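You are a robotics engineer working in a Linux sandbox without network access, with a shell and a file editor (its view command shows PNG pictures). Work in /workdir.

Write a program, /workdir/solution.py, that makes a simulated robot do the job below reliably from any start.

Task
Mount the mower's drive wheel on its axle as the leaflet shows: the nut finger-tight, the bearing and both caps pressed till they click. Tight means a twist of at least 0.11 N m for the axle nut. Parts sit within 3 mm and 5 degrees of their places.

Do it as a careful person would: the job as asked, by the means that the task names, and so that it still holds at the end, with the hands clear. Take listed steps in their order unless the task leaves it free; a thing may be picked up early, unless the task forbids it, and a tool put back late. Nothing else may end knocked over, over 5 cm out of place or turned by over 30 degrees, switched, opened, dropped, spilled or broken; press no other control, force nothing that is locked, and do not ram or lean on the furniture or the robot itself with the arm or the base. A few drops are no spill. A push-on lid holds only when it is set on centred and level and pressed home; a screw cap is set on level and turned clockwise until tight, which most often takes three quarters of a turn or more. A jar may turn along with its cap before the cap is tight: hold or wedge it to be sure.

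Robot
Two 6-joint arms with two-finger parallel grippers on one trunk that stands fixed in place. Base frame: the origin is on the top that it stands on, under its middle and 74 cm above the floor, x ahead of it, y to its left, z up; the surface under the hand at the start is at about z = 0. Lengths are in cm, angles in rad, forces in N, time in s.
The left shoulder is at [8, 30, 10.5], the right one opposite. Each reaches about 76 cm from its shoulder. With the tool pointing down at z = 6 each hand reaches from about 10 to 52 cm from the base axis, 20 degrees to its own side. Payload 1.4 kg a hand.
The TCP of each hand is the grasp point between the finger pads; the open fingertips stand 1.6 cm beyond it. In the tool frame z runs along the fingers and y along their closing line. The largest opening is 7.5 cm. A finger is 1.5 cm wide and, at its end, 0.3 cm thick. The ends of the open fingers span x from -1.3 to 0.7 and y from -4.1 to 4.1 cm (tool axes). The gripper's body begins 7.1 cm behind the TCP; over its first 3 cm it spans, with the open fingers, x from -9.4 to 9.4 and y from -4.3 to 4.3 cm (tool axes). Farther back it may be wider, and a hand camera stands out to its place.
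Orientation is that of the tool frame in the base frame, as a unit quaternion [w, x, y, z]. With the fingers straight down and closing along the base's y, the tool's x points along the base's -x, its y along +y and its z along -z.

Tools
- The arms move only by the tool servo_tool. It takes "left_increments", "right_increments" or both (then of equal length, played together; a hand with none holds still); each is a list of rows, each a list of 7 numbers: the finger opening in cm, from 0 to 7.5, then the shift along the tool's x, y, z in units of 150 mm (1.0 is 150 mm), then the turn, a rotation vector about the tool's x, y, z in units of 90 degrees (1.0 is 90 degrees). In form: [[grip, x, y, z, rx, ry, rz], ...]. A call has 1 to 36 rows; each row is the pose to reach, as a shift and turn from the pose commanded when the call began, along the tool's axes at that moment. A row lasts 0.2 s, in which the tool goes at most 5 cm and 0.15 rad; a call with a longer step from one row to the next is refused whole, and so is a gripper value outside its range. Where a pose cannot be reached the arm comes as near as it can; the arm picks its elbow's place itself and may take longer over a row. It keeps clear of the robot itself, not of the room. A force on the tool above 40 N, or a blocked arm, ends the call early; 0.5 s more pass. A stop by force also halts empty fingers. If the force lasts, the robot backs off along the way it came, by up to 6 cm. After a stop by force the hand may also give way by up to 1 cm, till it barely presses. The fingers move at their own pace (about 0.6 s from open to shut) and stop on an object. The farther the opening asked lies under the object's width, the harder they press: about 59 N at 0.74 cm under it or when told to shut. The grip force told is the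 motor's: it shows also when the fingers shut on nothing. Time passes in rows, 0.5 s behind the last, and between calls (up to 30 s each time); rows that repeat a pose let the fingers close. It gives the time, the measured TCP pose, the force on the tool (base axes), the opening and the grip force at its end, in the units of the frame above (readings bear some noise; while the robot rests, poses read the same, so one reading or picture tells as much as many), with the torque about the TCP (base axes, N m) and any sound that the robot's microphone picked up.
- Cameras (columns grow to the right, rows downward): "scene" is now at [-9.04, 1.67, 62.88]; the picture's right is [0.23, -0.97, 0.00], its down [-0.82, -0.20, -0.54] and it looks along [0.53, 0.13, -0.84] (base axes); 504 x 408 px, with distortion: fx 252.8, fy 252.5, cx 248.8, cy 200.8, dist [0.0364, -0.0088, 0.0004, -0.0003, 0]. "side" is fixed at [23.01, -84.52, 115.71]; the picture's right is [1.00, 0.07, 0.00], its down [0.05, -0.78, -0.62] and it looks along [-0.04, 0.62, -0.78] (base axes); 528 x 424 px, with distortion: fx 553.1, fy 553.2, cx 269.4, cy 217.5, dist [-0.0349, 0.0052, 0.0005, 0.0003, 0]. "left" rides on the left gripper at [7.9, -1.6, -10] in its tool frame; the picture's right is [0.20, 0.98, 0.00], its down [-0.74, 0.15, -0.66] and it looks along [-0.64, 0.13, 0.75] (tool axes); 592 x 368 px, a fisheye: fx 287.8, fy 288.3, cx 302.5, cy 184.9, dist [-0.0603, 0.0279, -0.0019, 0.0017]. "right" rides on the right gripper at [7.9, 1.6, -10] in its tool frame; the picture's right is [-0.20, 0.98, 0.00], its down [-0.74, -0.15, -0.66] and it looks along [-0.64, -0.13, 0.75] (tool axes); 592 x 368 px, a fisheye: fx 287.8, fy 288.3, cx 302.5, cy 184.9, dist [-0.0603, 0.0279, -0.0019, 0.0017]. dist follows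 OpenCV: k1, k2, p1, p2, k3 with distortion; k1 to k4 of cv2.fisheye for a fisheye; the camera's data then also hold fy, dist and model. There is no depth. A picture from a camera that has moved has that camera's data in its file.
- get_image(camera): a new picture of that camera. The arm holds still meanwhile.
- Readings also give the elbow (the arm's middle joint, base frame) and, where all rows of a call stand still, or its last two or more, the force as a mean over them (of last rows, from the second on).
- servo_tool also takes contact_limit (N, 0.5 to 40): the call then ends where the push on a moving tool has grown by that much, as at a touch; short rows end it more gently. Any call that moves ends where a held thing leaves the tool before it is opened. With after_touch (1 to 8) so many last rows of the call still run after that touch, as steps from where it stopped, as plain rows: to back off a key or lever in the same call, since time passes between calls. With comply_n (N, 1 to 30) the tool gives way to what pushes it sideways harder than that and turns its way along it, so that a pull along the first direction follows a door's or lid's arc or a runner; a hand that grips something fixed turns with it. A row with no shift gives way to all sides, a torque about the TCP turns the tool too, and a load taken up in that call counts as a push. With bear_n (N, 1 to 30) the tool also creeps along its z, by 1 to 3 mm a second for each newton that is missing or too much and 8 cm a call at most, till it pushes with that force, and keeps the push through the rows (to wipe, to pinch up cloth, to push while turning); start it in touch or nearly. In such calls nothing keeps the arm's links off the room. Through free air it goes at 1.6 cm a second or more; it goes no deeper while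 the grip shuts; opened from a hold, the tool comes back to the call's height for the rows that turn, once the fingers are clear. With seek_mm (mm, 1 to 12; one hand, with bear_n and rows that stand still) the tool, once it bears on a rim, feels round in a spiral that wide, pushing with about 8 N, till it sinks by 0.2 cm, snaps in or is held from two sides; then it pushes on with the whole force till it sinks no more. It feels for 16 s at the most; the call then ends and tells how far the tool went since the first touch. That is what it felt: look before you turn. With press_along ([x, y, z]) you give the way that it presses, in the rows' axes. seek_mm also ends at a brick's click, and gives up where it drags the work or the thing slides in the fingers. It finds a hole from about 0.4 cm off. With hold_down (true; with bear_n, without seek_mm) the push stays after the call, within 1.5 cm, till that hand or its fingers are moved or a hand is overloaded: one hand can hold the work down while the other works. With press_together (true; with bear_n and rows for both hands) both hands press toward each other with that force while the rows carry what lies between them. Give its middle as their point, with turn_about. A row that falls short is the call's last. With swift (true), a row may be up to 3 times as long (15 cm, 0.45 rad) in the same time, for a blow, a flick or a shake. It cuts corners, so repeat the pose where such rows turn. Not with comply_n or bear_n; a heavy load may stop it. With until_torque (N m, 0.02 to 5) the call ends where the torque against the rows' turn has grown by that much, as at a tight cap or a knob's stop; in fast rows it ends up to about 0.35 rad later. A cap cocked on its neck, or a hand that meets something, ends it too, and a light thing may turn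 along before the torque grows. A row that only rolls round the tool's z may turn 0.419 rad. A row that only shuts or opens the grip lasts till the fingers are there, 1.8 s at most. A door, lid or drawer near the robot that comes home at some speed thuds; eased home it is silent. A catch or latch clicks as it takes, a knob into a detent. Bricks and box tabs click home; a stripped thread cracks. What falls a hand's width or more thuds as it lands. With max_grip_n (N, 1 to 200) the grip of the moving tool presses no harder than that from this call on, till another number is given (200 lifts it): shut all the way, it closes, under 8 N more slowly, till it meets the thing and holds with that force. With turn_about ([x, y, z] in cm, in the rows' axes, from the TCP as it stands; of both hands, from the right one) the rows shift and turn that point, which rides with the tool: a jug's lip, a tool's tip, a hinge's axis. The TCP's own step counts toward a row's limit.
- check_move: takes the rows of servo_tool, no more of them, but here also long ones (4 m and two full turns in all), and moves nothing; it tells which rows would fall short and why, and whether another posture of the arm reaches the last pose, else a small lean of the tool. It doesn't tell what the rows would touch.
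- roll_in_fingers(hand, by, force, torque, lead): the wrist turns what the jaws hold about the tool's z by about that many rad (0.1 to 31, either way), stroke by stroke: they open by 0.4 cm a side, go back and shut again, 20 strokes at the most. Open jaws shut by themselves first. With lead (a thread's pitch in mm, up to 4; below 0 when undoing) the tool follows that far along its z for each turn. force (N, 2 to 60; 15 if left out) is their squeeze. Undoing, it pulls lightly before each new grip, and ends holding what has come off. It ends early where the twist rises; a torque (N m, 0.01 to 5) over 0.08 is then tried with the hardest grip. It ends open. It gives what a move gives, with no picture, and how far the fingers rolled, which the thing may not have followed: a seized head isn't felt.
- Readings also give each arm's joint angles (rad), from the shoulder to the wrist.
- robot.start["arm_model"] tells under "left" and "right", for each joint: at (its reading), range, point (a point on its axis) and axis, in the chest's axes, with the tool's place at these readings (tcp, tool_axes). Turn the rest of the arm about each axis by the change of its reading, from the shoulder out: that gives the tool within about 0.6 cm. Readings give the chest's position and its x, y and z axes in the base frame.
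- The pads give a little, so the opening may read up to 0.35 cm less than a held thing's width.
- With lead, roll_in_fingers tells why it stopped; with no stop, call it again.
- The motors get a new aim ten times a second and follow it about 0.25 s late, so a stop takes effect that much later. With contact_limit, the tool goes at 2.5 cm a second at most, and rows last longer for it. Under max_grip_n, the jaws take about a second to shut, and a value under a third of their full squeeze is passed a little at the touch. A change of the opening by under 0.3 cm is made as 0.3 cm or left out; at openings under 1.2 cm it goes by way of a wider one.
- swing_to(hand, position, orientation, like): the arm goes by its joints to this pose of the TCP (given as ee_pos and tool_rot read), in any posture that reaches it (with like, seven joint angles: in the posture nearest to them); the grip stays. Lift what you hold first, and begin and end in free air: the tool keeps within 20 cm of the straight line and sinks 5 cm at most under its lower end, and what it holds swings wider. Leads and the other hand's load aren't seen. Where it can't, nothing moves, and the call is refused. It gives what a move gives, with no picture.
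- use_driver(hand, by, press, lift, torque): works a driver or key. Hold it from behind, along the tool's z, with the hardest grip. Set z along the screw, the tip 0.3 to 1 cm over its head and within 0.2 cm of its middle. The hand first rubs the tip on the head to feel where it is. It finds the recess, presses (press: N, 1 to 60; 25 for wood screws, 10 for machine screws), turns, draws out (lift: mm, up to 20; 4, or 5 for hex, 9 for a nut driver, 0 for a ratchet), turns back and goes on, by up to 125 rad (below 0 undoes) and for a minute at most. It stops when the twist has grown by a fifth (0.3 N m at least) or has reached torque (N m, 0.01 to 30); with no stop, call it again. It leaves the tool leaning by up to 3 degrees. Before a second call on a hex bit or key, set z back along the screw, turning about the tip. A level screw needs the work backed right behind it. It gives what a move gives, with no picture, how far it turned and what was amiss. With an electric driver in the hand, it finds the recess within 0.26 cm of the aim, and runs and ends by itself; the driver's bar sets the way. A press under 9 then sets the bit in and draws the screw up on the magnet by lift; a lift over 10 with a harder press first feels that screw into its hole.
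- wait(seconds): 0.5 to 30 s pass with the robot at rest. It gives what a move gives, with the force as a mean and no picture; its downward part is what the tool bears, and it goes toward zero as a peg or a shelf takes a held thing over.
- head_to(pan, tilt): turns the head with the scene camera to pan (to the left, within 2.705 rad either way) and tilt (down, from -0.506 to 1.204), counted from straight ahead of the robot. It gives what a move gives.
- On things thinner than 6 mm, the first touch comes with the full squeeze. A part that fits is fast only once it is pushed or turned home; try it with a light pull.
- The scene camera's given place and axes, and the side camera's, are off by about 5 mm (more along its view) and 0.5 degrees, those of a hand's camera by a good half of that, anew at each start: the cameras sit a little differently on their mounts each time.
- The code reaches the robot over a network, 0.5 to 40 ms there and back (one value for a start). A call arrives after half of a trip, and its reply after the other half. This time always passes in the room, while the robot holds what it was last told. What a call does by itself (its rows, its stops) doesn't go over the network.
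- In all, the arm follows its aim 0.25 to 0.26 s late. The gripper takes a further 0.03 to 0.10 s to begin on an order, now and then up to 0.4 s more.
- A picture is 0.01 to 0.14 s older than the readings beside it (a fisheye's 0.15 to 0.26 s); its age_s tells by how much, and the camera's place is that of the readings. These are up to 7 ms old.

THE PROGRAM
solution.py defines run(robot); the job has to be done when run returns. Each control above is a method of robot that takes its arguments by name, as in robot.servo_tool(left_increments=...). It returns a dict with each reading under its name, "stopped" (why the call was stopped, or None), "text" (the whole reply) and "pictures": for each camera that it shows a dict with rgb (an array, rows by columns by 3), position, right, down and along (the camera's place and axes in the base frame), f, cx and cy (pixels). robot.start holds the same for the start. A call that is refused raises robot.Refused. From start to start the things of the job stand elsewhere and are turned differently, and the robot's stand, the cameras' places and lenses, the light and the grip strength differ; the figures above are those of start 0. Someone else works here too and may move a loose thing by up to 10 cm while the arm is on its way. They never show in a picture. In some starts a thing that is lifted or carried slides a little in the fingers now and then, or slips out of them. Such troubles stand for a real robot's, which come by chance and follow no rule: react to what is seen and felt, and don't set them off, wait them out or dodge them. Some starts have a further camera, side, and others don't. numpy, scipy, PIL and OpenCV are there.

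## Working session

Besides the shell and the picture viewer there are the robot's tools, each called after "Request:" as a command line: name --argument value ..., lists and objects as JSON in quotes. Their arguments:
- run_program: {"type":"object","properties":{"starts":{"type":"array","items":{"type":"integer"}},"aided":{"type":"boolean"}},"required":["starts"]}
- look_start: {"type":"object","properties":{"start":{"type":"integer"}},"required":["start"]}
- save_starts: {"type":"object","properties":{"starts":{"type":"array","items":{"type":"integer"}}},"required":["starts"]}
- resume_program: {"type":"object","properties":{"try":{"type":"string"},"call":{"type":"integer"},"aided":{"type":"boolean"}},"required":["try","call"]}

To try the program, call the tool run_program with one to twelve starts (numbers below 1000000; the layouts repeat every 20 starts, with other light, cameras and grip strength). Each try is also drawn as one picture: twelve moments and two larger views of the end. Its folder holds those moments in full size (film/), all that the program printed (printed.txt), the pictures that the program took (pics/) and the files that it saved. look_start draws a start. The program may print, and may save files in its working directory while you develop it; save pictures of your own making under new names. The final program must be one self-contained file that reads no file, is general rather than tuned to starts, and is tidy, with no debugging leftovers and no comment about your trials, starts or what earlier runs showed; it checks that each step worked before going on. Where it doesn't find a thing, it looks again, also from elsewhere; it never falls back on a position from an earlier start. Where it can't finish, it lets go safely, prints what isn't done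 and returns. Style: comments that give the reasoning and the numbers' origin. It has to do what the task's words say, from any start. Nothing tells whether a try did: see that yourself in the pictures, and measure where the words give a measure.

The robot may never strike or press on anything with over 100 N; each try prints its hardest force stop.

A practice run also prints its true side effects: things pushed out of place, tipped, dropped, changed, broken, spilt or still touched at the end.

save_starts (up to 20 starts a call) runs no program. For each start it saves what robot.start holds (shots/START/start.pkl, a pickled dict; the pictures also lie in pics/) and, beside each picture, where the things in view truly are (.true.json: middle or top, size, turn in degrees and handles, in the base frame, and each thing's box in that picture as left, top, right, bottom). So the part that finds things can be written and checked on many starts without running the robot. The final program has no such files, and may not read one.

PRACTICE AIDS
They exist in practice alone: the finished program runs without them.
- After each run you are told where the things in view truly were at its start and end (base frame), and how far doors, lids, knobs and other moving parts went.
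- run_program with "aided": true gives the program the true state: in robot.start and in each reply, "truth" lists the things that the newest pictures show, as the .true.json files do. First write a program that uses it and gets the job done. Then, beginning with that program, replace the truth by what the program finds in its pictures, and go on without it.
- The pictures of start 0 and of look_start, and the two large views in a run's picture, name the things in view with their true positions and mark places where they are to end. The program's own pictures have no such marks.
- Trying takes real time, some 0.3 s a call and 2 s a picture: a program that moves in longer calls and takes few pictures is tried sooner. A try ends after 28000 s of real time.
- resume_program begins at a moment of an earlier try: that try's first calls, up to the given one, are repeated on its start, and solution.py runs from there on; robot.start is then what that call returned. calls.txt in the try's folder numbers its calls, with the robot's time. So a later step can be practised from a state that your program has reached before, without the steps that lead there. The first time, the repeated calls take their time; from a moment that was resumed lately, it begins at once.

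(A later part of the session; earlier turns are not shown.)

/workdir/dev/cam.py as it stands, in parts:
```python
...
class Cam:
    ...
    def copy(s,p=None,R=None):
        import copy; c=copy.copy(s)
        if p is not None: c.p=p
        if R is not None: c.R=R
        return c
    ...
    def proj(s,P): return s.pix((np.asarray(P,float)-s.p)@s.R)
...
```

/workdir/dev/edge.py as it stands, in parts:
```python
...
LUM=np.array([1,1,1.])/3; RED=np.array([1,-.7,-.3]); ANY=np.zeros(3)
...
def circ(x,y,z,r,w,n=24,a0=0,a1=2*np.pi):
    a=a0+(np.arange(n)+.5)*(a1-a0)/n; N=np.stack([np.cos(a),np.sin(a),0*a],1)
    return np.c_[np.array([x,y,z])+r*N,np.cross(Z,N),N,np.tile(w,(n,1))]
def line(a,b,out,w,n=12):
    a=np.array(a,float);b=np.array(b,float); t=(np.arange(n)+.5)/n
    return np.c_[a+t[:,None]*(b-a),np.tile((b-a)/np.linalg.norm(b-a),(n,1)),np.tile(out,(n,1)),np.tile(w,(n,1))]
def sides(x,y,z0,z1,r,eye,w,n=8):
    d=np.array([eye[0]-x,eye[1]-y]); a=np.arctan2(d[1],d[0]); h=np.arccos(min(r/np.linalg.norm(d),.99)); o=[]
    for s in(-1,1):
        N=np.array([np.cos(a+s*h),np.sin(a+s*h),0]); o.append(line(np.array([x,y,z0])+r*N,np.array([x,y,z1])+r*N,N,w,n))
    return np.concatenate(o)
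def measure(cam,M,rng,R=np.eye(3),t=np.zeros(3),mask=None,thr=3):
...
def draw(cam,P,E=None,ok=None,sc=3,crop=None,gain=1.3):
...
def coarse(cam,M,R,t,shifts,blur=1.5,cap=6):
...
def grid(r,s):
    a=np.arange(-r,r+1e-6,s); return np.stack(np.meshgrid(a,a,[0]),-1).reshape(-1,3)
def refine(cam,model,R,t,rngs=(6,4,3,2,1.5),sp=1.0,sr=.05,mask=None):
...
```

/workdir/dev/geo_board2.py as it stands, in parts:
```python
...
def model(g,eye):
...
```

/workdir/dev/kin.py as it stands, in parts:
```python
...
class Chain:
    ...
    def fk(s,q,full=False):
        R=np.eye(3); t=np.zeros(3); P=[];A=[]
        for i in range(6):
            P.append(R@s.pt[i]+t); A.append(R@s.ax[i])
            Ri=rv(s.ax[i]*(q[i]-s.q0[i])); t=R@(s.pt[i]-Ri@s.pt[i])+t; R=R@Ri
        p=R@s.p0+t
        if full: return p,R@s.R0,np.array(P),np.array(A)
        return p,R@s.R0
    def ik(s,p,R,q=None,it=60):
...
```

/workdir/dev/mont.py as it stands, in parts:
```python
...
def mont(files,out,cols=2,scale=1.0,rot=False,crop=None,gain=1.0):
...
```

```bash
cd /workdir; R=$(ls -d runs/*_start* | tail -1); echo $R; grep move $R/log.txt | tail -n +50 | sed 's/left move//; s/op=.*stop=/stop=/' | cut -c1-260; grep wait $R/log.txt | cut -c1-100; cat > /tmp/t.py <<EOF
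import sys; sys.path.insert(0,'/workdir/dev')
from kin import *
import pickle
np.set_printoptions(suppress=True,precision=1,linewidth=200)
ch=Chain(pickle.load(open('/workdir/shots/3/start.pkl','rb')),'left')
rec=pickle.load(open('$R/rec.pkl','rb'))
q0=None
for tag,(p,R),L in rec:
    if tag not in('s','ax0','ax2','press'): continue
    q=np.array(L['left_joint angles'])[[0,1,3,4,5,6]]; qc=ch.ik(p,R,q,200)[0]
    if q0 is None: q0=q
    pp,RR,P,A=ch.fk(q,True); J=np.r_[np.cross(A,pp-P).T/100,A.T]
    tau=-J.T@np.r_[L['left_mean force'],L['left_torque']]
    print(tag,p,np.round(np.array(L['left_ee_pos'])-[20,8,8],2).tolist(),'q',np.round((q-q0)*1e3).astype(int),'e',np.round((qc-q)*1e3).astype(int),'tau',np.round(tau,2).tolist())
EOF
python3 /tmp/t.py
```

```text
runs/006_start3
  68.2  {'contact_limit': 3} p=[19.92  8.06  5.17] err=[-0.08  0.06  5.17] aerr=[-0.   0.2  0.2] F=[-2.9, 3.4, -2.5] T=[-0.03, -0.08, 0.01] stop=stopped in row 8 (left hand): the force on the tool changed by as much as was asked; the commanded pose now lies on
  69.3  {} p=[20.    8.08  5.14] err=[ 0.08  0.02 -0.03] aerr=[-0.1  0.1  0. ] F=[-0.59, -0.48, -0.31] T=[-0.03, -0.01, 0.03] stop=None []
  70.4  {} p=[20.    8.08  5.14] err=[ 0.08  0.02 -0.03] aerr=[-0.1  0.1  0. ] F=[-0.51, -0.5, -0.41] T=[-0.02, 0.01, 0.03] stop=None []
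  72.3  {} p=[20.07  7.85  3.17] err=[ 0.07 -0.15  0.17] aerr=[-0.3 -0.1  0.1] F=[0.24, -0.21, 1.56] T=[0.02, 0.04, 0.0] stop=None []
  73.4  {} p=[20.02  7.9   2.3 ] err=[ 0.02 -0.1   0.3 ] aerr=[-0.4 -0.2  0.1] F=[-0.51, -0.02, 1.88] T=[0.02, 0.01, 0.03] stop=None []
  74.5  {} p=[19.99  7.94  1.85] err=[-0.01 -0.06  0.35] aerr=[-0.4 -0.2  0.1] F=[0.13, -0.64, 3.14] T=[0.02, -0.03, 0.03] stop=None []
  75.6  {} p=[19.98  7.92  1.83] err=[-0.02 -0.08  0.83] aerr=[-0.4 -0.2  0.1] F=[0.57, -0.85, 6.41] T=[0.09, 0.05, -0.02] stop=None []
  76.7  {} p=[20.01  7.93  1.81] err=[ 0.01 -0.07  1.31] aerr=[-0.3 -0.1  0.2] F=[0.4, -2.55, 10.25] T=[0.1, 0.02, 0.0] stop=None []
  77.8  {} p=[19.98  7.91  1.8 ] err=[-0.02 -0.09  1.8 ] aerr=[-0.4 -0.2  0.1] F=[1.16, -2.78, 13.47] T=[0.08, 0.06, 0.0] stop=None []
  79.0  {} p=[19.98  7.93  1.8 ] err=[-0.02 -0.07  2.3 ] aerr=[-0.5 -0.1  0.3] F=[1.14, -3.04, 17.02] T=[0.11, 0.08, 0.0] stop=None []
  80.1  {} p=[19.99  7.94  1.78] err=[-0.01 -0.06  2.78] aerr=[-0.5 -0.1  0.3] F=[0.84, -2.58, 21.71] T=[0.13, 0.09, 0.02] stop=None []
  81.2  {} p=[19.96  7.93  1.77] err=[-0.04 -0.07  3.27] aerr=[-0.5 -0.2  0.2] F=[0.97, -2.15, 24.28] T=[0.17, 0.12, -0.02] stop=None []
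  82.3  {} p=[19.96  7.92  1.79] err=[-0.04 -0.08  2.79] aerr=[-0.5 -0.2  0.1] F=[0.73, -1.21, 20.03] T=[0.09, 0.11, 0.0] stop=None []
  83.4  {} p=[19.99  7.94  1.82] err=[-0.01 -0.06  1.82] aerr=[-0.5 -0.2  0.3] F=[-1.24, 0.86, 12.02] T=[-0.01, 0.05, -0.03] stop=None []
  84.5  {} p=[19.95  7.92  1.85] err=[-0.05 -0.08  0.85] aerr=[-0.4 -0.2  0.2] F=[-1.7, 2.7, 5.63] T=[-0.02, 0.01, 0.0] stop=None []
  85.7  {} p=[19.89  8.03  2.03] err=[-0.11  0.03  0.03] aerr=[-0.1  0.1  0.2] F=[-2.24, 3.12, -0.97] T=[-0.03, 0.06, 0.0] stop=None []
  86.8  {} p=[19.81  8.14  3.39] err=[-0.19  0.14 -0.61] aerr=[ 0.8  0.6 -0. ] F=[0.34, 0.52, -3.13] T=[-0.01, 0.0, 0.03] stop=None []
  87.9  {} p=[20.09  7.83  2.48] err=[ 0.09 -0.17  0.28] aerr=[-0.5 -0.2  0.1] F=[-0.68, -0.38, 2.14] T=[-0.01, 0.03, -0.03] stop=None []
  90.6  {'bear_n': 10} p=[20.01  7.82  1.81] err=[ 0.01 -0.18 -0.39] aerr=[-0.3 -0.1  0.1] F=[0.57, -1.33, 9.39] T=[0.06, 0.07, 0.0] stop=None []
  91.7  {} p=[20.01  7.83  1.82] err=[0.   0.01 0.01] aerr=[-0.1 -0.1  0. ] F=[1.16, -2.46, 11.51] T=[0.1, 0.07, 0.04] stop=None []
  95.4  {'bear_n': 25} p=[20.    7.89  1.73] err=[-0.01  0.07 -0.08] aerr=[-0.3 -0.1  0.2] F=[0.72, -1.87, 23.81] T=[0.12, 0.08, 0.03] stop=None []
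  96.5  {} p=[20.    7.89  1.73] err=[0. 0. 0.] aerr=[0. 0. 0.] F=[0.72, -1.79, 25.92] T=[0.13, 0.12, 0.05] stop=None []
  97.8  {} p=[19.9   8.22  2.16] err=[-0.1   0.33 -3.57] aerr=[ 0.9  0.6 -0.2] F=[-2.37, 2.44, -1.63] T=[-0.04, 0.05, 0.04] stop=None []
  58.6 left wait p=[19.88  8.08  7.79] err=[-0.12  0.08 -0.21] aerr=[ 0.4  0.4 -0. ] F=[-0.36, 0.47,
  61.1 left wait p=[19.88  8.07  7.8 ] err=[-0.12  0.07 -0.2 ] aerr=[ 0.2  0.4 -0. ] F=[-0.43, 0.47,
  63.6 left wait p=[19.89  8.06  7.81] err=[-0.11  0.06 -0.19] aerr=[ 0.2  0.4 -0. ] F=[-0.21, 0.55,
  66.1 left wait p=[19.87  8.07  7.83] err=[-0.13  0.07 -0.17] aerr=[ 0.2  0.4 -0. ] F=[-0.37, 0.59,
s [20.  8.  8.] [-0.1, -0.06, 0.38] q [0 0 0 0 0 0] e [ -2   7   8 -10   2  -6] tau [0.17, 0.42, 0.56, 0.11, -0.06, 0.05]
ax0 [20.1  8.   8. ] [-0.06, -0.03, 0.38] q [-1  0  0  0  0 -2] e [ -4   9   6 -10   2  -7] tau [-0.0, 0.13, -0.16, -0.27, 0.02, -0.01]
ax0 [20.2  8.   8. ] [0.02, -0.04, 0.29] q [-3  5  0 -2  0 -2] e [ -5   6   4  -8   2 -10] tau [-0.04, 0.04, -0.35, -0.37, 0.07, -0.02]
ax0 [20.3  8.   8. ] [0.04, -0.09, 0.23] q [-3  7  0 -3  0 -2] e [ -7   6   1  -7   2 -13] tau [-0.18, 0.08, -0.26, -0.36, 0.13, -0.04]
ax0 [20.5  8.   8. ] [0.21, 0.04, 0.11] q [-8 12  0 -3  0 -9] e [ -8   5  -3  -6   2 -11] tau [-0.27, -0.52, -1.32, -0.74, 0.18, -0.06]
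ax0 [20.8  8.   8. ] [0.63, 0.1, 0.15] q [-22  15  -7  -3   0 -23] e [-2  8 -3 -5  2 -5] tau [-0.17, -0.38, -1.32, -0.85, 0.13, -0.04]
ax0 [20.7  8.   8. ] [0.61, 0.09, 0.15] q [-22  15  -7  -3   0 -21] e [ 1  6 -1 -5  2 -4] tau [-0.01, -0.24, -0.72, -0.45, 0.07, -0.05]
ax0 [20.6  8.   8. ] [0.58, 0.06, 0.15] q [-21  15  -7  -2   0 -21] e [ 3  4  1 -7  2 -2] tau [0.04, -0.26, -0.98, -0.64, 0.02, -0.0]
ax0 [20.5  8.   8. ] [0.55, 0.01, 0.12] q [-19  15  -7  -3  -2 -21] e [ 3  2  4 -6  4  1] tau [0.12, 0.22, 0.72, 0.44, -0.1, 0.01]
ax0 [20.3  8.   8. ] [0.53, 0.02, 0.12] q [-19  15  -7  -3  -2 -21] e [ 9 -2  8 -7  4  6] tau [0.02, 0.29, 0.83, 0.51, -0.02, 0.03]
ax0 [20.  8.  8.] [0.18, 0.07, 0.0] q [ -8  14   1  -3  -2 -14] e [ 6 -7  7 -7  4  8] tau [0.27, 0.32, 1.28, 0.86, -0.18, 0.09]
ax0 [19.7  8.   8. ] [-0.12, 0.06, -0.02] q [-1 10  7 -5 -2 -6] e [ 7 -9  8 -6  4  8] tau [0.2, 0.26, 1.25, 0.88, -0.17, 0.1]
ax0 [19.4  8.   8. ] [-0.51, 0.12, -0.02] q [ 9  0 19 -5 -2  3] e [ 6 -5  3 -7  4  8] tau [0.2, 0.25, 1.29, 0.92, -0.14, 0.06]
ax0 [19.5  8.   8. ] [-0.47, 0.07, -0.04] q [ 9  0 19 -9 -2  3] e [ 3 -3  1 -3  4  5] tau [0.09, 0.09, 0.44, 0.29, -0.04, 0.03]
ax0 [19.6  8.   8. ] [-0.43, 0.1, -0.02] q [ 7  0 19 -9 -2  3] e [ 2 -1 -2 -3  4  2] tau [0.1, -0.03, -0.19, -0.21, -0.06, 0.03]
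ax0 [19.8  8.   8. ] [-0.36, 0.14, -0.03] q [ 4  0 17 -9 -2  3] e [ 0  3 -4 -2  4 -4] tau [-0.09, -0.42, -1.23, -0.73, 0.07, -0.04]
ax0 [20.  8.  8.] [-0.22, 0.17, 0.0] q [ 0  1 15 -9 -2 -4] e [-2  6 -7 -1  4 -2] tau [-0.24, -0.34, -1.03, -0.58, 0.16, -0.08]
ax2 [20.   8.   8.1] [0.05, -0.15, -0.08] q [-3 17  0 -7 -2 -4] e [  1 -11   5   1   4  -2] tau [-0.05, 0.16, 0.92, 0.7, 0.07, -0.03]
ax2 [20.   8.   8.2] [0.0, -0.1, -0.06] q [-3 17  0 -5 -2 -4] e [  1 -12   2   2   4  -2] tau [-0.05, -0.07, 0.44, 0.5, 0.05, -0.03]
ax2 [20.   8.   8.3] [-0.03, -0.06, -0.01] q [-1 15  0 -3 -2 -4] e [ -1 -10  -1   4   4  -2] tau [0.0, -0.09, 0.27, 0.39, 0.01, -0.01]
ax2 [20.   8.   8.5] [-0.06, 0.0, 0.08] q [-1 12  0  0 -2 -4] e [-1 -9 -8  9  4 -2] tau [-0.03, -0.18, 0.37, 0.53, 0.04, -0.01]
ax2 [20.   8.   8.8] [-0.14, 0.12, 0.3] q [-1 12 -7 14 -2 -4] e [ -1 -10 -11   7   4  -2] tau [-0.09, -0.59, -0.71, -0.05, 0.05, -0.0]
ax2 [20.   8.   8.7] [-0.09, 0.13, 0.3] q [-3 12 -7 14 -2 -6] e [  1 -10  -8   3   4   0] tau [-0.1, -0.25, 0.05, 0.27, 0.11, -0.03]
ax2 [20.   8.   8.6] [-0.1, 0.11, 0.3] q [-3 12 -7 14 -2 -6] e [ 1 -9 -4 -1  4  0] tau [-0.03, -0.02, 0.48, 0.5, 0.07, -0.0]
ax2 [20.   8.   8.5] [-0.1, 0.11, 0.31] q [-3 12 -7 14 -2 -6] e [ 1 -9 -1 -5  4  0] tau [-0.07, -0.1, 0.39, 0.45, 0.09, -0.04]
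ax2 [20.   8.   8.3] [-0.01, 0.03, 0.28] q [-3 12 -7  9 -2 -6] e [ 1 -7  6 -8  4  0] tau [-0.08, 0.31, 1.13, 0.73, 0.05, -0.03]
ax2 [20.  8.  8.] [-0.08, 0.04, 0.02] q [-1 10  5 -2 -2 -6] e [-1 -3  3 -8  4  0] tau [-0.02, 0.33, 1.21, 0.78, 0.01, 0.0]
ax2 [20.   8.   7.7] [0.01, -0.03, -0.15] q [ -3  12  10 -14  -2  -6] e [ 1 -3  8 -8  4  0] tau [-0.11, 0.16, 0.44, 0.21, 0.07, -0.03]
ax2 [20.   8.   7.4] [0.02, -0.13, -0.3] q [ -1  12  14 -24  -2  -6] e [ -1  -1  14 -10   4   0] tau [-0.03, 0.25, 0.29, -0.03, 0.04, -0.01]
ax2 [20.   8.   7.5] [0.0, -0.14, -0.3] q [ -1  12  14 -24  -2  -4] e [-1 -2 10 -6  4 -2] tau [0.0, -0.05, -0.26, -0.21, 0.0, 0.01]
ax2 [20.   8.   7.6] [0.01, -0.12, -0.29] q [ -1  12  14 -23  -2  -6] e [-1 -2  7 -3  4  0] tau [-0.05, 0.13, 0.42, 0.24, 0.02, -0.01]
ax2 [20.   8.   7.8] [-0.04, -0.02, -0.25] q [ -1  12  14 -17  -2  -6] e [-1 -4  1 -1  4  0] tau [-0.07, -0.36, -0.37, -0.01, 0.04, 0.01]
ax2 [20.  8.  8.] [-0.13, 0.09, -0.22] q [ -1  12  14 -12  -2  -6] e [-1 -5 -6  2  4  0] tau [0.12, -0.34, -0.57, -0.18, -0.0, -0.0]
press [20.  8.  3.] [0.07, -0.15, -4.83] q [  -1   59  144 -204    0   -4] e [-1  1  8 -4  2 -2] tau [0.02, 0.36, 0.36, -0.03, 0.01, 0.0]
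press [20.  8.  2.] [0.02, -0.1, -5.7] q [  -3   68  172 -242    0   -4] e [ 1  7  5 -5  2 -2] tau [-0.09, 0.41, 0.25, -0.16, 0.07, -0.05]
press [20.   8.   1.5] [-0.01, -0.06, -6.15] q [  -1   73  185 -258    0   -4] e [-1 10  4 -9  2 -2] tau [-0.03, 0.81, 0.8, 0.01, -0.0, -0.04]
press [20.  8.  1.] [-0.02, -0.08, -6.17] q [  -1   73  185 -260    0   -4] e [ -1  19  15 -27   2  -2] tau [-0.01, 1.53, 1.45, -0.13, -0.02, 0.02]
press [20.   8.   0.5] [0.01, -0.07, -6.19] q [  -3   73  185 -260    0   -4] e [  1  27  26 -47   2  -2] tau [-0.27, 2.58, 2.64, 0.04, 0.12, -0.04]
press [20.  8.  0.] [-0.02, -0.09, -6.2] q [  -1   75  185 -262    0   -4] e [ -1  35  37 -65   2  -2] tau [-0.13, 3.41, 3.45, 0.04, 0.07, -0.02]
press [20.   8.  -0.5] [-0.02, -0.07, -6.2] q [  -1   75  186 -262    0   -2] e [ -1  44  46 -85   2  -4] tau [-0.17, 4.25, 4.14, -0.1, 0.1, -0.03]
press [20.  8. -1.] [-0.01, -0.06, -6.22] q [  -1   75  186 -262    0   -2] e [  -1   54   56 -105    2   -4] tau [-0.16, 5.31, 4.8, -0.45, 0.09, -0.05]
press [20.   8.  -1.5] [-0.04, -0.07, -6.23] q [  -1   71  190 -267    0   -2] e [  -1   68   62 -119    2   -4] tau [-0.11, 5.86, 5.16, -0.65, 0.04, 0.01]
press [20.  8. -1.] [-0.04, -0.08, -6.21] q [  -1   71  190 -265    0   -2] e [  -1   58   52 -102    2   -4] tau [-0.01, 4.81, 4.11, -0.63, 0.03, -0.0]
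press [20.  8.  0.] [-0.01, -0.06, -6.18] q [  -1   71  188 -265    0   -4] e [ -1  39  34 -62   2  -2] tau [-0.18, 2.76, 1.76, -0.85, 0.13, 0.0]
press [20.  8.  1.] [-0.05, -0.08, -6.15] q [   0   73  186 -262    0   -4] e [ -2  19  14 -25   2  -2] tau [0.0, 1.09, -0.04, -0.99, 0.01, -0.01]
press [20.  8.  2.] [-0.11, 0.03, -5.97] q [  -1   71  181 -246    0   -4] e [-1  4 -4 -1  2 -2] tau [-0.06, -0.56, -1.5, -0.88, 0.11, -0.02]
press [20.  8.  4.] [-0.19, 0.14, -4.61] q [  -1   64  134 -176    0   -4] e [ -1 -18  -8   8   2  -2] tau [0.18, -0.76, -0.66, 0.1, -0.08, -0.01]
```

```bash
cd /workdir; grep -o 'stop=stopped.*' runs/006_start3/log.txt | cut -c1-500; cat > /tmp/t.py <<'EOF'
import sys; sys.path.insert(0,'/workdir/dev')
from edge import *
import pickle
from mont import mont
S=pickle.load(open('/workdir/runs/005_start3/shots.pkl','rb'))
pos=dict(shield=(35.9,-6.4,.8),gear=(20,-.7,.7),bear=(27,-22.4,.6),nut=(26.3,-36.9,.6),hub=(37.4,-27.9,1.5),wheel=(37.2,36.6,3.5))
ims=[]
for i in (25,55,58,62,66,70):
    s=S[i]; c=Cam(s['pic']); u=c.proj(np.array(pos[s['tag']])).astype(int); r=75 if s['tag'] in('hub','wheel') else 50
    o=c.rgb[max(u[1]-r,0):u[1]+r,u[0]-r:u[0]+r][::-1,::-1,::-1]; ims.append(cv2.resize((255*(o/255.)**.7).astype(np.uint8),(600,600),interpolation=cv2.INTER_CUBIC))
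mont(ims,'/tmp/a.png',3)
EOF
python3 /tmp/t.py
```

```text
stop=stopped in row 8 (left hand): the force on the tool changed by as much as was asked; the commanded pose now lies on the row's line, as far along as the tool got []
```

View /tmp/a.png

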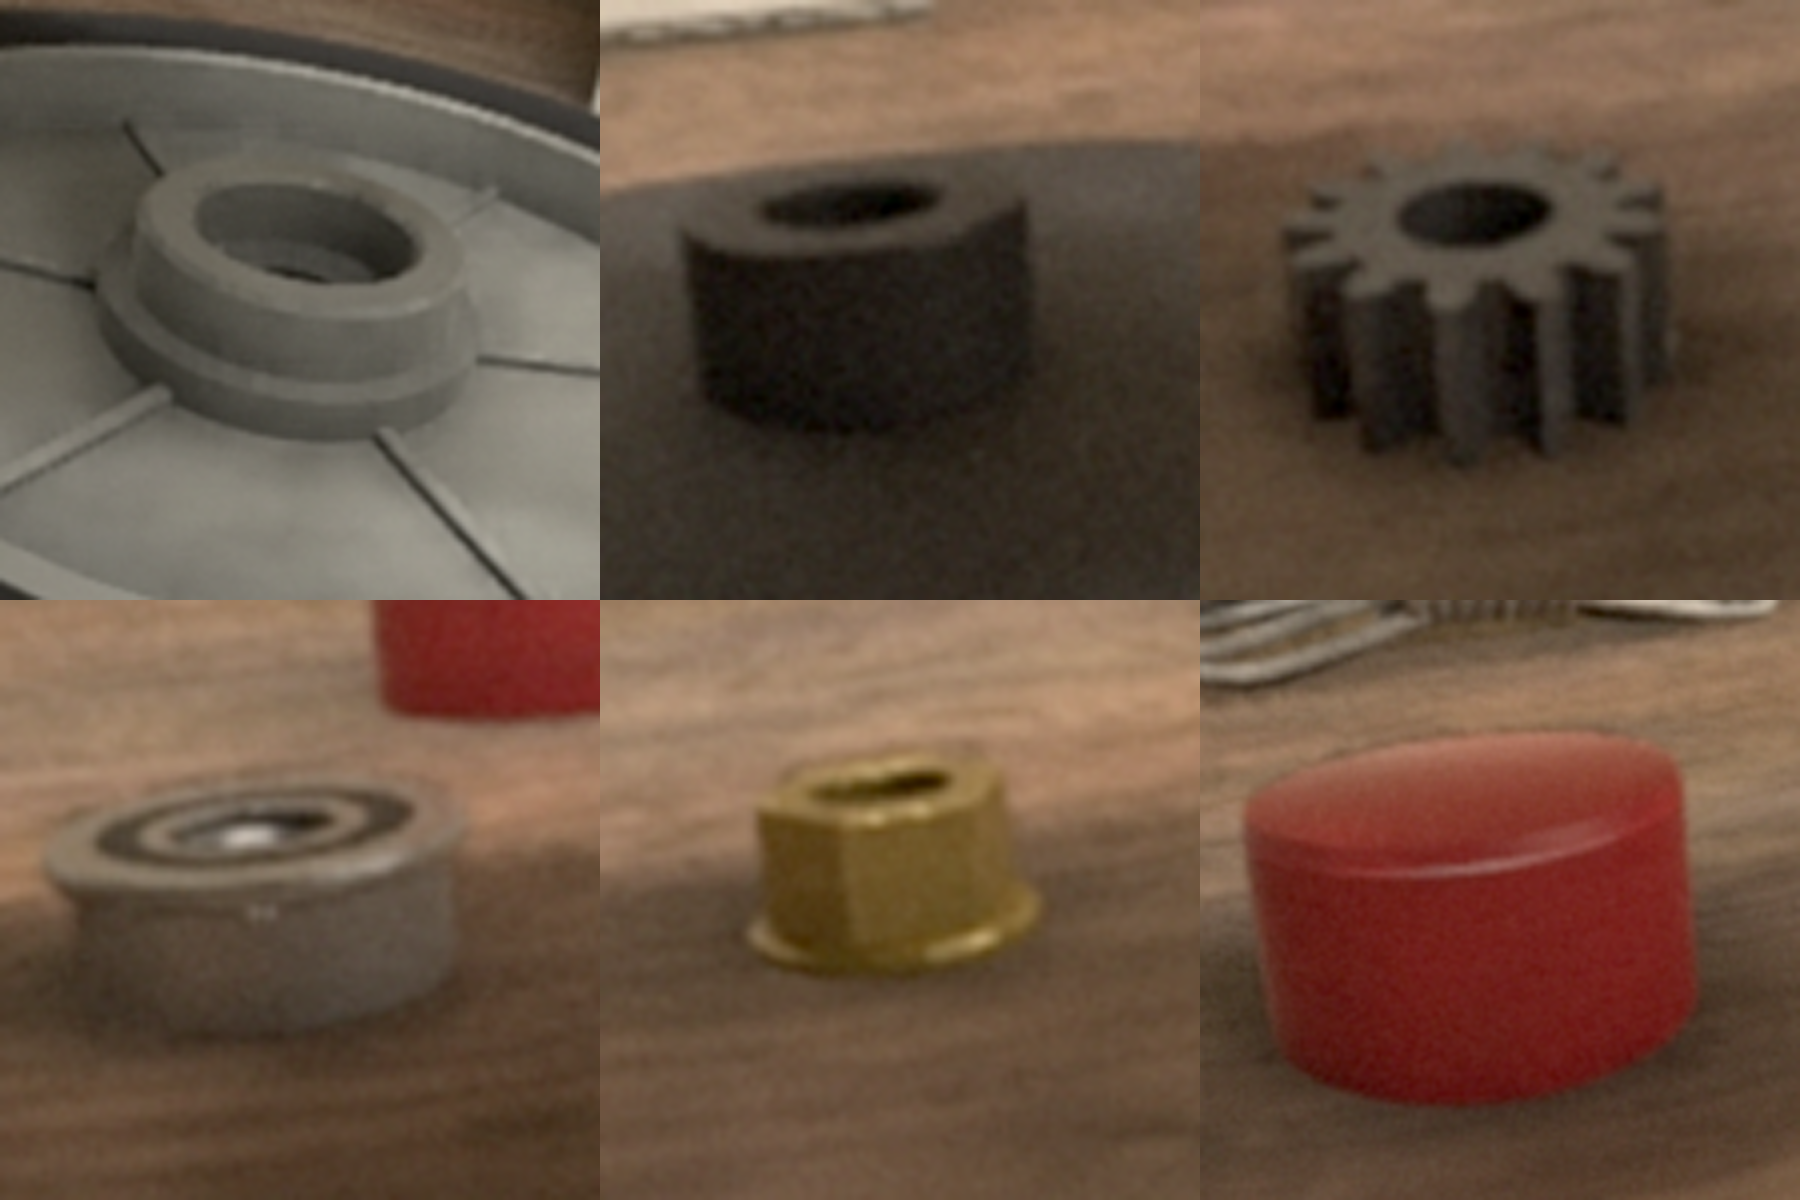

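```bash
cd /workdir; cat > dev/geo_parts.py <<'EOF'
import sys; sys.path.insert(0,'/workdir/dev')
from edge import *
import pickle
from mont import mont
np.set_printoptions(suppress=True,precision=2,linewidth=200)
S=pickle.load(open('/workdir/runs/004_start3/shots.pkl','rb'))+pickle.load(open('/workdir/runs/005_start3/shots.pkl','rb'))
st=pickle.load(open('/workdir/shots/3/start.pkl','rb'))
off={'left':([-2.25,-0.2,0.52,-1.41,-1.4,3.88],[.24,.13,-.81],[-.16,.19,.15]),'right':([2.5,.33,.55,-.55,2.27,-2.78],[.07,-.03,.13],[.03,.19,.12])}
def fix(s):
    c=Cam(s['pic']); h=s['cam']; ch=Chain(st,h); q=np.array(s['last'][h+'_joint angles'])[[0,1,3,4,5,6]]; _,_,P,A=ch.fk(q,True)
    dq=np.radians(off[h][0]); return c.copy(c.p+(np.cross(A,c.p-P)*dq[:,None]).sum(0)+c.R@off[h][1],rv(dq@A)@c.R@rv(np.radians(off[h][2])))
def near(r,z,eye,w,n=16,span=1.3,far=False):
    a=np.arctan2(eye[1],eye[0])+np.pi*far; return circ(0,0,z,r,w,n,a-span,a+span)
YEL=np.array([.2,.8,-1]); GREY=np.array([-1,0,1.]); ORG=np.array([1,0,-1.])
def poly(r,z,a0,n,w,m=3):
    o=[]
    for k in range(n):
        a=a0+2*np.pi*k/n; N=np.array([np.cos(a),np.sin(a),0]); T=np.cross(Z,N)*r*np.tan(np.pi/n)*.8
        o.append(line(r*N-T+z*Z,r*N+T+z*Z,N,w,m))
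    return np.concatenate(o)
def wheel(g,e): return [circ(0,0,g.z1,g.r1,LUM,48),near(g.r2,g.z1,e,-LUM,30,2.0,True),circ(0,0,4.4,g.r3,ANY,24),circ(0,0,4.4,g.r4,-LUM,20),near(g.r5,g.z5,e,-LUM,10,1.5,True),near(g.r6,g.z6,e,ANY,12),near(g.r6,g.z7,e,ANY,12),near(g.r3,g.z6,e,ANY,12)]
def shield(g,e): return [circ(0,0,g.t,7.2,GREY-LUM,60),circ(g.hx,g.hy,g.t,g.hr,LUM-GREY,16),circ(0,0,g.h,g.r2,-LUM,14),near(g.r1,g.h,e,LUM),near(g.r1,g.t,e,-LUM)]
def gear(g,e):
    o=[circ(0,0,1.4,g.r,-LUM,16)]
    for k in range(12):
        a=g.a+k*np.pi/6; N=np.array([np.cos(a),np.sin(a),0]); T=np.cross(Z,N)
        for s in(-1,1): o.append(line(.98*N+s*g.w1*T+1.4*Z,1.22*N+s*g.w2*T+1.4*Z,s*T,ANY,2))
        o.append(line(g.ro*N-.03*T+1.4*Z,g.ro*N+.03*T+1.4*Z,N,ANY,1))
    return o
def bear(g,e): return [near(g.r,g.z,e,ANY,24,1.7,True),near(g.r,g.zb,e,ANY,16,1.3),circ(0,0,1.2,g.r1,-LUM,24),circ(0,0,1.2,g.r2,LUM,20),circ(0,0,1.2,g.r3,ANY,16),near(g.rb,0,e,ANY,10,1.)]
def nut(g,e): return [poly(g.r,g.z,g.a,6,ANY),circ(0,0,1.2,g.r1,-LUM,14),near(g.rf,g.zf,e,YEL,16,1.7)]
def hub(g,e): return [near(g.r,g.z,e,RED,24,1.4,True),near(g.r,g.zb,e,RED,24,1.4),sides(0,0,.4,2.2,g.r,e,RED)]
def pcap(g,e): return [near(g.r,g.z,e,ORG,16,1.4,True),near(g.r,g.zb,e,ORG,16,1.4),sides(0,0,.2,.7,g.r,e,ORG,3)]
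J=dict(wheel=(wheel,(37.2,36.6),dict(z1=4.,r1=7.,r2=6.6,r3=2.15,r4=1.45,r5=.68,z5=3.4,r6=2.5,z6=3.3,z7=2.7),['r3']*0),
 shield=(shield,(35.9,-6.4),dict(t=.2,hx=-3.3,hy=-3.77,hr=.68,h=1.6,r1=1.1,r2=.65),['t']),
 gear=(gear,(20,-.7),dict(r=.6,a=np.radians(26),w1=.16,w2=.09,ro=1.28),[]),
 bear=(bear,(27,-22.4),dict(r=1.55,z=1.15,zb=1.08,r1=1.18,r2=.85,r3=.62,rb=1.4),[]),
 nut=(nut,(26.3,-36.9),dict(r=.75,z=1.15,a=np.radians(123+30),r1=.5,rf=1.,zf=.05),[]),
 hub=(hub,(37.4,-27.9),dict(r=2.5,z=2.65,zb=0.),['zb']),pcap=(pcap,(25.2,10.6),dict(r=.95,z=.85,zb=0.),['zb']))
ims=[]
for name in sys.argv[1:]:
    fn,xy,g,fixed=J[name]; model=lambda g,e: np.concatenate(fn(type('G',(),g),e))
    cams=[fix(s) for s in S if s['tag'].rstrip('0123')==name or (name=='pcap' and s['tag'] in('fix2','fix4','fix6'))]; poses=[]
    for c in cams:
        t=np.array([*xy,0]); sh=grid(2.5,.08); sc=coarse(c,model(g,c.p-t),np.eye(3),t,sh,1); t=t+sh[sc.argmax()]
        R,t,n,m=refine(c,lambda e:model(g,e),np.eye(3),t,(4,3,2,1.5),sp=.3,sr=.005); poses.append((R,t))
    free=[k for k in g if k not in fixed]; g0=dict(g)
    for rng in(3,2,1.5,1.5,1.5,1.5):
        A=np.eye(len(free))*4.; bb=4*np.array([g[k]-g0[k] for k in free]); rs=[]
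        for c,(R,t) in zip(cams,poses):
            eye=R.T@(c.p-t); M=model(g,eye); E,N,ok,_=measure(c,M,rng,R,t,thr=2)
            def f(P): return ((c.proj(P)-E)*N).sum(1)[ok]
            r=f(M[:,:3]@R.T+t); w=1/(1+(r/(rng/3))**2)**2; rs.append(r)
            Jp=np.stack([(f(M[:,:3]@R.T+t+1e-4*e)-r)/1e-4 for e in np.eye(3)],1)
            Jg=np.stack([(f(model({**g,k:g[k]+1e-4},eye)[:,:3]@R.T+t)-r)/1e-4 for k in free],1)
            Lz=np.diag([0,0,3.]); Hp=np.linalg.inv(Jp.T@(w[:,None]*Jp)+Lz); B=Jg.T@(w[:,None]*Jp)
            A+=Jg.T@(w[:,None]*Jg)-B@Hp@B.T; bb+=Jg.T@(w*r)-B@Hp@(Jp.T@(w*r)+Lz@t)
        d=-np.linalg.solve(A,bb); g.update({k:g[k]+v for k,v in zip(free,d)})
        poses=[refine(c,lambda e:model(g,e),R,t,(2,1.5),sp=.3,sr=.003)[:2] for c,(R,t) in zip(cams,poses)]
    print(name,np.median(np.abs(np.concatenate(rs))),{k:round(float(v),3) for k,v in g.items()}); print(np.array([t for R,t in poses]).T)
    for k in(1,3,-2):
        c=cams[k];R,t=poses[k]; o=draw(c,model(g,R.T@(c.p-t))[:,:3]@R.T+t,sc=2 if name in('wheel','shield') else 4 if name=='hub' else 6,crop='auto'); ims.append(o[:480,:600])
mont(ims,'/tmp/a.png',3)
EOF
python3 dev/geo_parts.py wheel shield gear; cp /tmp/a.png /tmp/b.png;  python3 dev/geo_parts.py bear nut hub pcap
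```

```text
wheel 0.3795331850710033 {'z1': 4.032, 'r1': 7.072, 'r2': 6.636, 'r3': 2.129, 'r4': 1.466, 'r5': 0.664, 'z5': 3.461, 'r6': 2.524, 'z6': 3.401, 'z7': 2.823}
[[37.43 37.5  37.33 37.3  37.39 37.23 37.55 37.51]
 [37.29 37.25 37.06 36.98 37.39 37.07 37.16 37.1 ]
 [-0.31 -0.21  0.41  0.07 -0.25  0.25  0.12  0.29]]
shield 0.26771007973350414 {'t': 0.2, 'hx': -3.359, 'hy': -3.783, 'hr': 0.682, 'h': 1.585, 'r1': 1.211, 'r2': 0.659}
[[34.94 34.94 34.92 34.9  34.81 34.96]
 [-5.89 -5.89 -5.87 -5.76 -5.78 -5.84]
 [-0.2  -0.2  -0.12 -0.08 -0.08 -0.2 ]]
gear 0.5581107827723244 {'r': 0.608, 'a': 0.447, 'w1': 0.173, 'w2': 0.107, 'ro': 1.302}
[[19.04 19.21 18.86 19.2  19.06]
 [-0.56 -0.65 -0.66 -0.52 -0.61]
 [ 0.12 -0.2   0.18 -0.01 -0.07]]
bear 0.15884001590020858 {'r': 1.592, 'z': 1.145, 'zb': 1.133, 'r1': 1.177, 'r2': 0.849, 'r3': 0.63, 'rb': 1.368}
[[ 26.52  26.63  26.53  26.63  26.55]
 [-22.19 -22.24 -22.21 -22.2  -22.16]
 [ -0.05  -0.08  -0.06  -0.13  -0.04]]
nut 0.25009703681094675 {'r': 0.824, 'z': 1.186, 'a': 2.649, 'r1': 0.52, 'rf': 1.093, 'zf': 0.15}
[[ 26.24  26.2   26.23  26.14  26.04  26.15]
 [-36.9  -36.81 -36.91 -36.83 -36.82 -36.6 ]
 [ -0.13  -0.01   0.19  -0.14  -0.16   0.05]]
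hub 0.18678265944359726 {'r': 2.443, 'z': 2.659, 'zb': 0.0}
[[ 37.08  37.08  37.13  37.05  36.92  37.11]
 [-27.3  -27.39 -27.44 -27.46 -27.29 -27.35]
 [ -0.01   0.01   0.12  -0.07  -0.06  -0.08]]
pcap 0.11417395472990056 {'r': 0.922, 'z': 0.866, 'zb': 0.0}
[[26.14 26.22 26.33 26.4  26.3 ]
 [10.67 10.87 10.65 10.76 10.69]
 [-0.1  -0.08  0.1  -0.14  0.24]]
```

View /tmp/b.png

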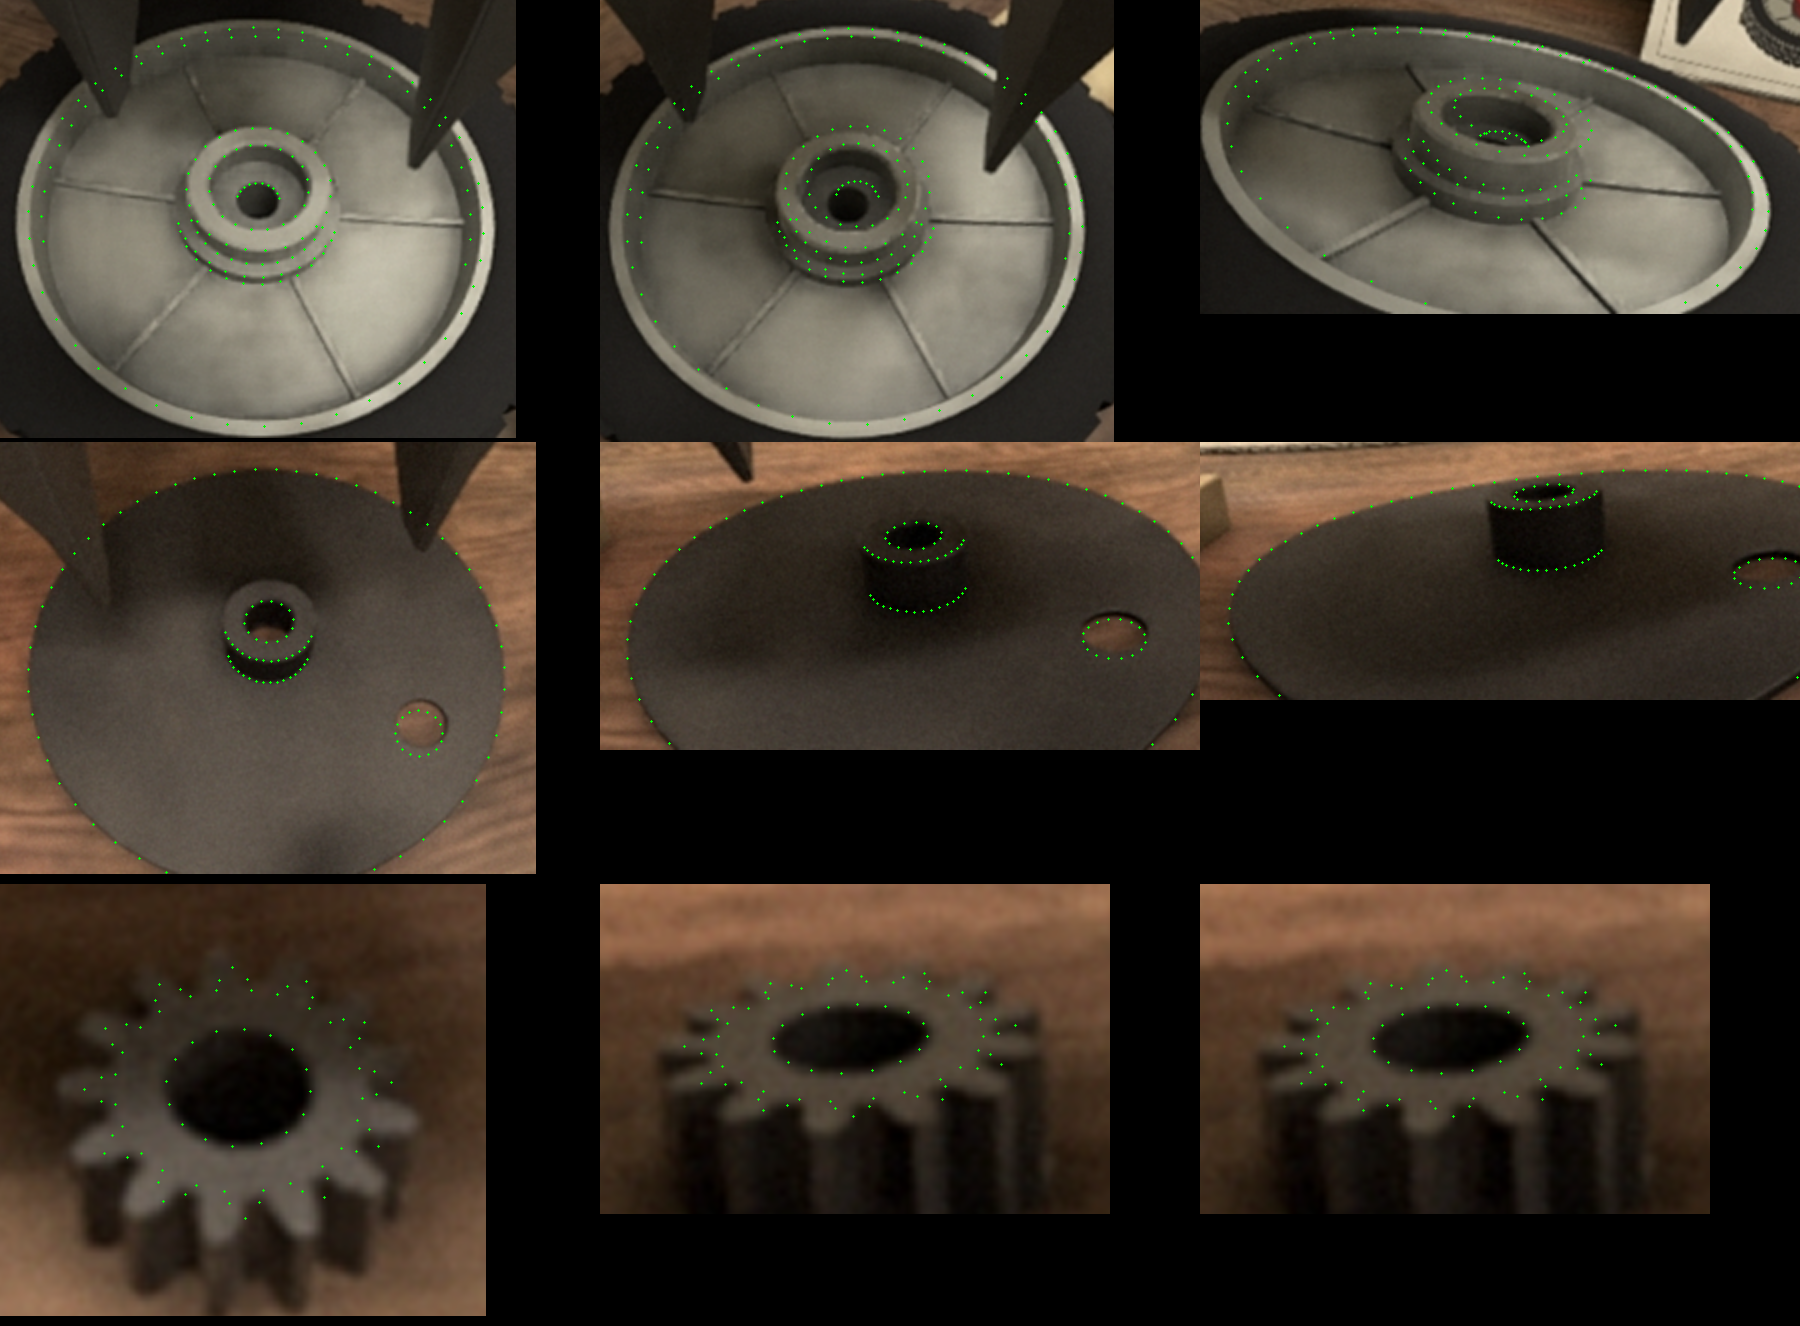

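```bash
cd /workdir; sed -i 's/z1=4.,r1=7.,r2=6.6/z1=4.,r1=7.4,r2=6.95/; s/for k in range(12):/for k in range(13):/; s/a=g.a+k\*np.pi\/6;/a=g.a+k*2*np.pi\/13;/; s/line(.98\*N+s\*g.w1\*T+1.4\*Z,1.22\*N/line(1.15*N+s*g.w1*T+1.4*Z,1.45*N/; s/a=np.radians(26),w1=.16,w2=.09,ro=1.28/a=np.radians(float(os.environ.get("GA",26))),w1=.18,w2=.09,ro=1.5/; s/hx=-3.3,hy=-3.77/hx=-3.2,hy=-3.85/; s/^import pickle/import pickle,os/' dev/geo_parts.py; for a in 19 26 33 40; do GA=$a python3 dev/geo_parts.py gear | head -1; done; GA=33 python3 dev/geo_parts.py wheel shield gear
cat > dev/geo_finger.py <<'EOF'
import sys; sys.path.insert(0,'/workdir/dev')
from edge import *
import pickle
from mont import mont
np.set_printoptions(suppress=True,precision=2,linewidth=200)
W=np.array([-1.,-.1,.4])
def model(g,op,eye):
    g=type('G',(),g); o=[]
    for s in(-1,1):
        P=lambda x,y,z: np.array([x,s*(op/2+y),z])
        # outer front edge, inner back edge, tip's lower edge
        o.append(line(P(g.x0,g.y0,1.4),P(g.x0,g.y1,0),(0,s,0),W,8))
        o.append(line(P(g.x0,g.y1,0),P(g.x0,g.y2,-1.5),(0,s,0),W,8))
        o.append(line(P(g.x0,g.y2,-1.5),P(g.x0,g.y3,-3),(0,s,0),W,8))
        o.append(line(P(g.xb-.3,g.i0,1.3),P(g.xb-3.3,g.i1,-1.7),(0,-s,0),W,16))
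        o.append(line(P(g.x0-.1,g.it,g.zt),P(g.xb+.1,g.it,g.zt),(0,-s,0),W,5))
        o.append(line(P(g.x0,.06,g.zt),P(g.x0,.22,g.zt),(0,0,1),W,2))
    return np.concatenate(o)
V=[]
for s in range(20):
    d=pickle.load(open(f'/workdir/shots/{s}/start.pkl','rb'))
    for h,sg in(('left',-1),('right',1)):
        c=Cam(d['pictures'][h]); A=np.array([[-.203*sg,.979,0],[-.7387,-.153*sg,-.6565],[-.6428,-.133*sg,.7544]])
        V.append((c.copy(np.array([7.87,1.64*sg,-10.11]),Rot.from_matrix(A.T).as_matrix()),7.49))
g=dict(x0=.6,y0=.35,y1=.9,y2=1.75,y3=2.85,xb=-.5,i0=.03,i1=.2,it=0.,zt=1.5)
ts=[]
for c,op in V:
    sh=np.concatenate([grid(1,.05)+[0,0,z] for z in(-.4,0,.4)]); sc=coarse(c,model(g,op,0),np.eye(3),np.zeros(3),sh,1.2,3); ts.append(sh[sc.argmax()])
free=[k for k in g if k not in('it',)]; g0=dict(g)
for rng in(5,4,3,2,1.5,1.5,1.5):
    ts=[refine(c,lambda e:model(g,op,e),np.eye(3),t,(rng,),sp=.3,sr=1e-4)[1] for (c,op),t in zip(V,ts)]
    A=np.eye(len(free))*4.; bb=4*np.array([g[k]-g0[k] for k in free]); rs=[]
    for (c,op),t in zip(V,ts):
        M=model(g,op,0); E,N,ok,_=measure(c,M,rng,np.eye(3),t,thr=2)
        def f(P): return ((c.proj(P)-E)*N).sum(1)[ok]
        r=f(M[:,:3]+t); w=1/(1+(r/(rng/3))**2)**2; rs.append(r)
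        Jp=np.stack([(f(M[:,:3]+t+1e-4*e)-r)/1e-4 for e in np.eye(3)],1)
        Jg=np.stack([(f(model({**g,k:g[k]+1e-4},op,0)[:,:3]+t)-r)/1e-4 for k in free],1)
        Lz=np.eye(3)*2.; Hp=np.linalg.inv(Jp.T@(w[:,None]*Jp)+Lz); B=Jg.T@(w[:,None]*Jp)
        A+=Jg.T@(w[:,None]*Jg)-B@Hp@B.T; bb+=Jg.T@(w*r)-B@Hp@(Jp.T@(w*r)+Lz@t)
    d=-np.linalg.solve(A,bb); g.update({k:g[k]+v for k,v in zip(free,d)})
print(np.median(np.abs(np.concatenate(rs))),{k:round(float(v),3) for k,v in g.items()}); ts=np.array(ts); print(ts.T,ts.mean(0),ts.std(0))
mont([draw(c,model(g,op,0)[:,:3]+t,sc=3,crop=[140,115,440,260],gain=2) for (c,op),t in list(zip(V,ts))[:4]],'/tmp/b.png',2)
EOF
python3 dev/geo_finger.py
```

```text
gear 0.5892984480362969 {'r': 0.621, 'a': 0.338, 'w1': 0.206, 'w2': 0.102, 'ro': 1.546}
gear 0.15714057088492125 {'r': 0.601, 'a': 0.482, 'w1': 0.192, 'w2': 0.125, 'ro': 1.503}
gear 0.3593703383641039 {'r': 0.606, 'a': 0.507, 'w1': 0.192, 'w2': 0.116, 'ro': 1.5}
gear 0.17070164729398213 {'r': 0.603, 'a': 0.727, 'w1': 0.087, 'w2': 0.224, 'ro': 1.51}
wheel 0.13916429930639534 {'z1': 4.208, 'r1': 7.275, 'r2': 6.84, 'r3': 2.103, 'r4': 1.441, 'r5': 0.642, 'z5': 3.495, 'r6': 2.511, 'z6': 3.485, 'z7': 2.895}
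[[37.29 37.35 37.3  37.31 37.33 37.33 37.24 37.32]
 [37.3  37.25 37.16 37.34 37.32 37.21 37.37 37.4 ]
 [-0.06 -0.01  0.02  0.03 -0.07 -0.03 -0.04 -0.07]]
shield 0.2746287363239402 {'t': 0.2, 'hx': -3.11, 'hy': -3.876, 'hr': 0.665, 'h': 1.586, 'r1': 1.214, 'r2': 0.652}
[[34.94 34.94 34.93 34.9  34.81 34.96]
 [-5.9  -5.9  -5.86 -5.76 -5.78 -5.83]
 [-0.19 -0.19 -0.12 -0.09 -0.07 -0.2 ]]
gear 0.3593703383641039 {'r': 0.606, 'a': 0.507, 'w1': 0.192, 'w2': 0.116, 'ro': 1.5}
[[19.06 19.08 18.92 18.96 19.09]
 [-0.67 -0.62 -0.56 -0.5  -0.7 ]
 [ 0.05 -0.02 -0.04  0.11 -0.17]]
0.27903302517627415 {'x0': -1.254, 'y0': 0.058, 'y1': 0.572, 'y2': 1.135, 'y3': 2.027, 'xb': -0.896, 'i0': 0.026, 'i1': 0.265, 'it': 0.0, 'zt': 0.256}
[[ 0.03 -0.33  0.35 -0.5  -0.33 -0.22 -0.75  0.01 -0.39 -0.06 -0.37  0.29 -0.27  0.18 -0.29 -0.44 -0.42 -0.65 -0.27 -0.61  0.09 -0.44 -0.13 -0.33  0.01 -0.26 -0.38 -0.34  0.03 -0.6   0.34 -0.6
  -0.17 -0.06 -0.47 -0.71 -0.   -0.44 -0.06  0.  ]
 [-0.06  0.15  0.1  -0.1  -0.03 -0.09 -0.29 -0.05  0.23  0.02 -0.31  0.19  0.    0.04  0.15 -0.15  0.11  0.24 -0.05 -0.31 -0.01 -0.12  0.05  0.21  0.15 -0.28  0.04  0.04 -0.13 -0.39 -0.28 -0.07
  -0.01 -0.36 -0.21 -0.22 -0.03 -0.17  0.16 -0.1 ]
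 [-0.74 -0.78  0.2  -0.32 -0.47 -0.83 -0.55 -0.2   0.07 -0.85 -0.6  -0.26 -0.86 -0.85 -0.18 -0.82 -0.84 -0.87 -0.44 -0.27 -0.14 -0.32 -0.65  0.37 -0.15  0.04 -0.36 -1.08 -0.2  -0.25 -0.42  0.11
  -0.09 -0.8  -0.27 -0.39 -0.23 -0.72 -0.11  0.06]] [-0.24 -0.05 -0.4 ] [0.28 0.17 0.35]
```

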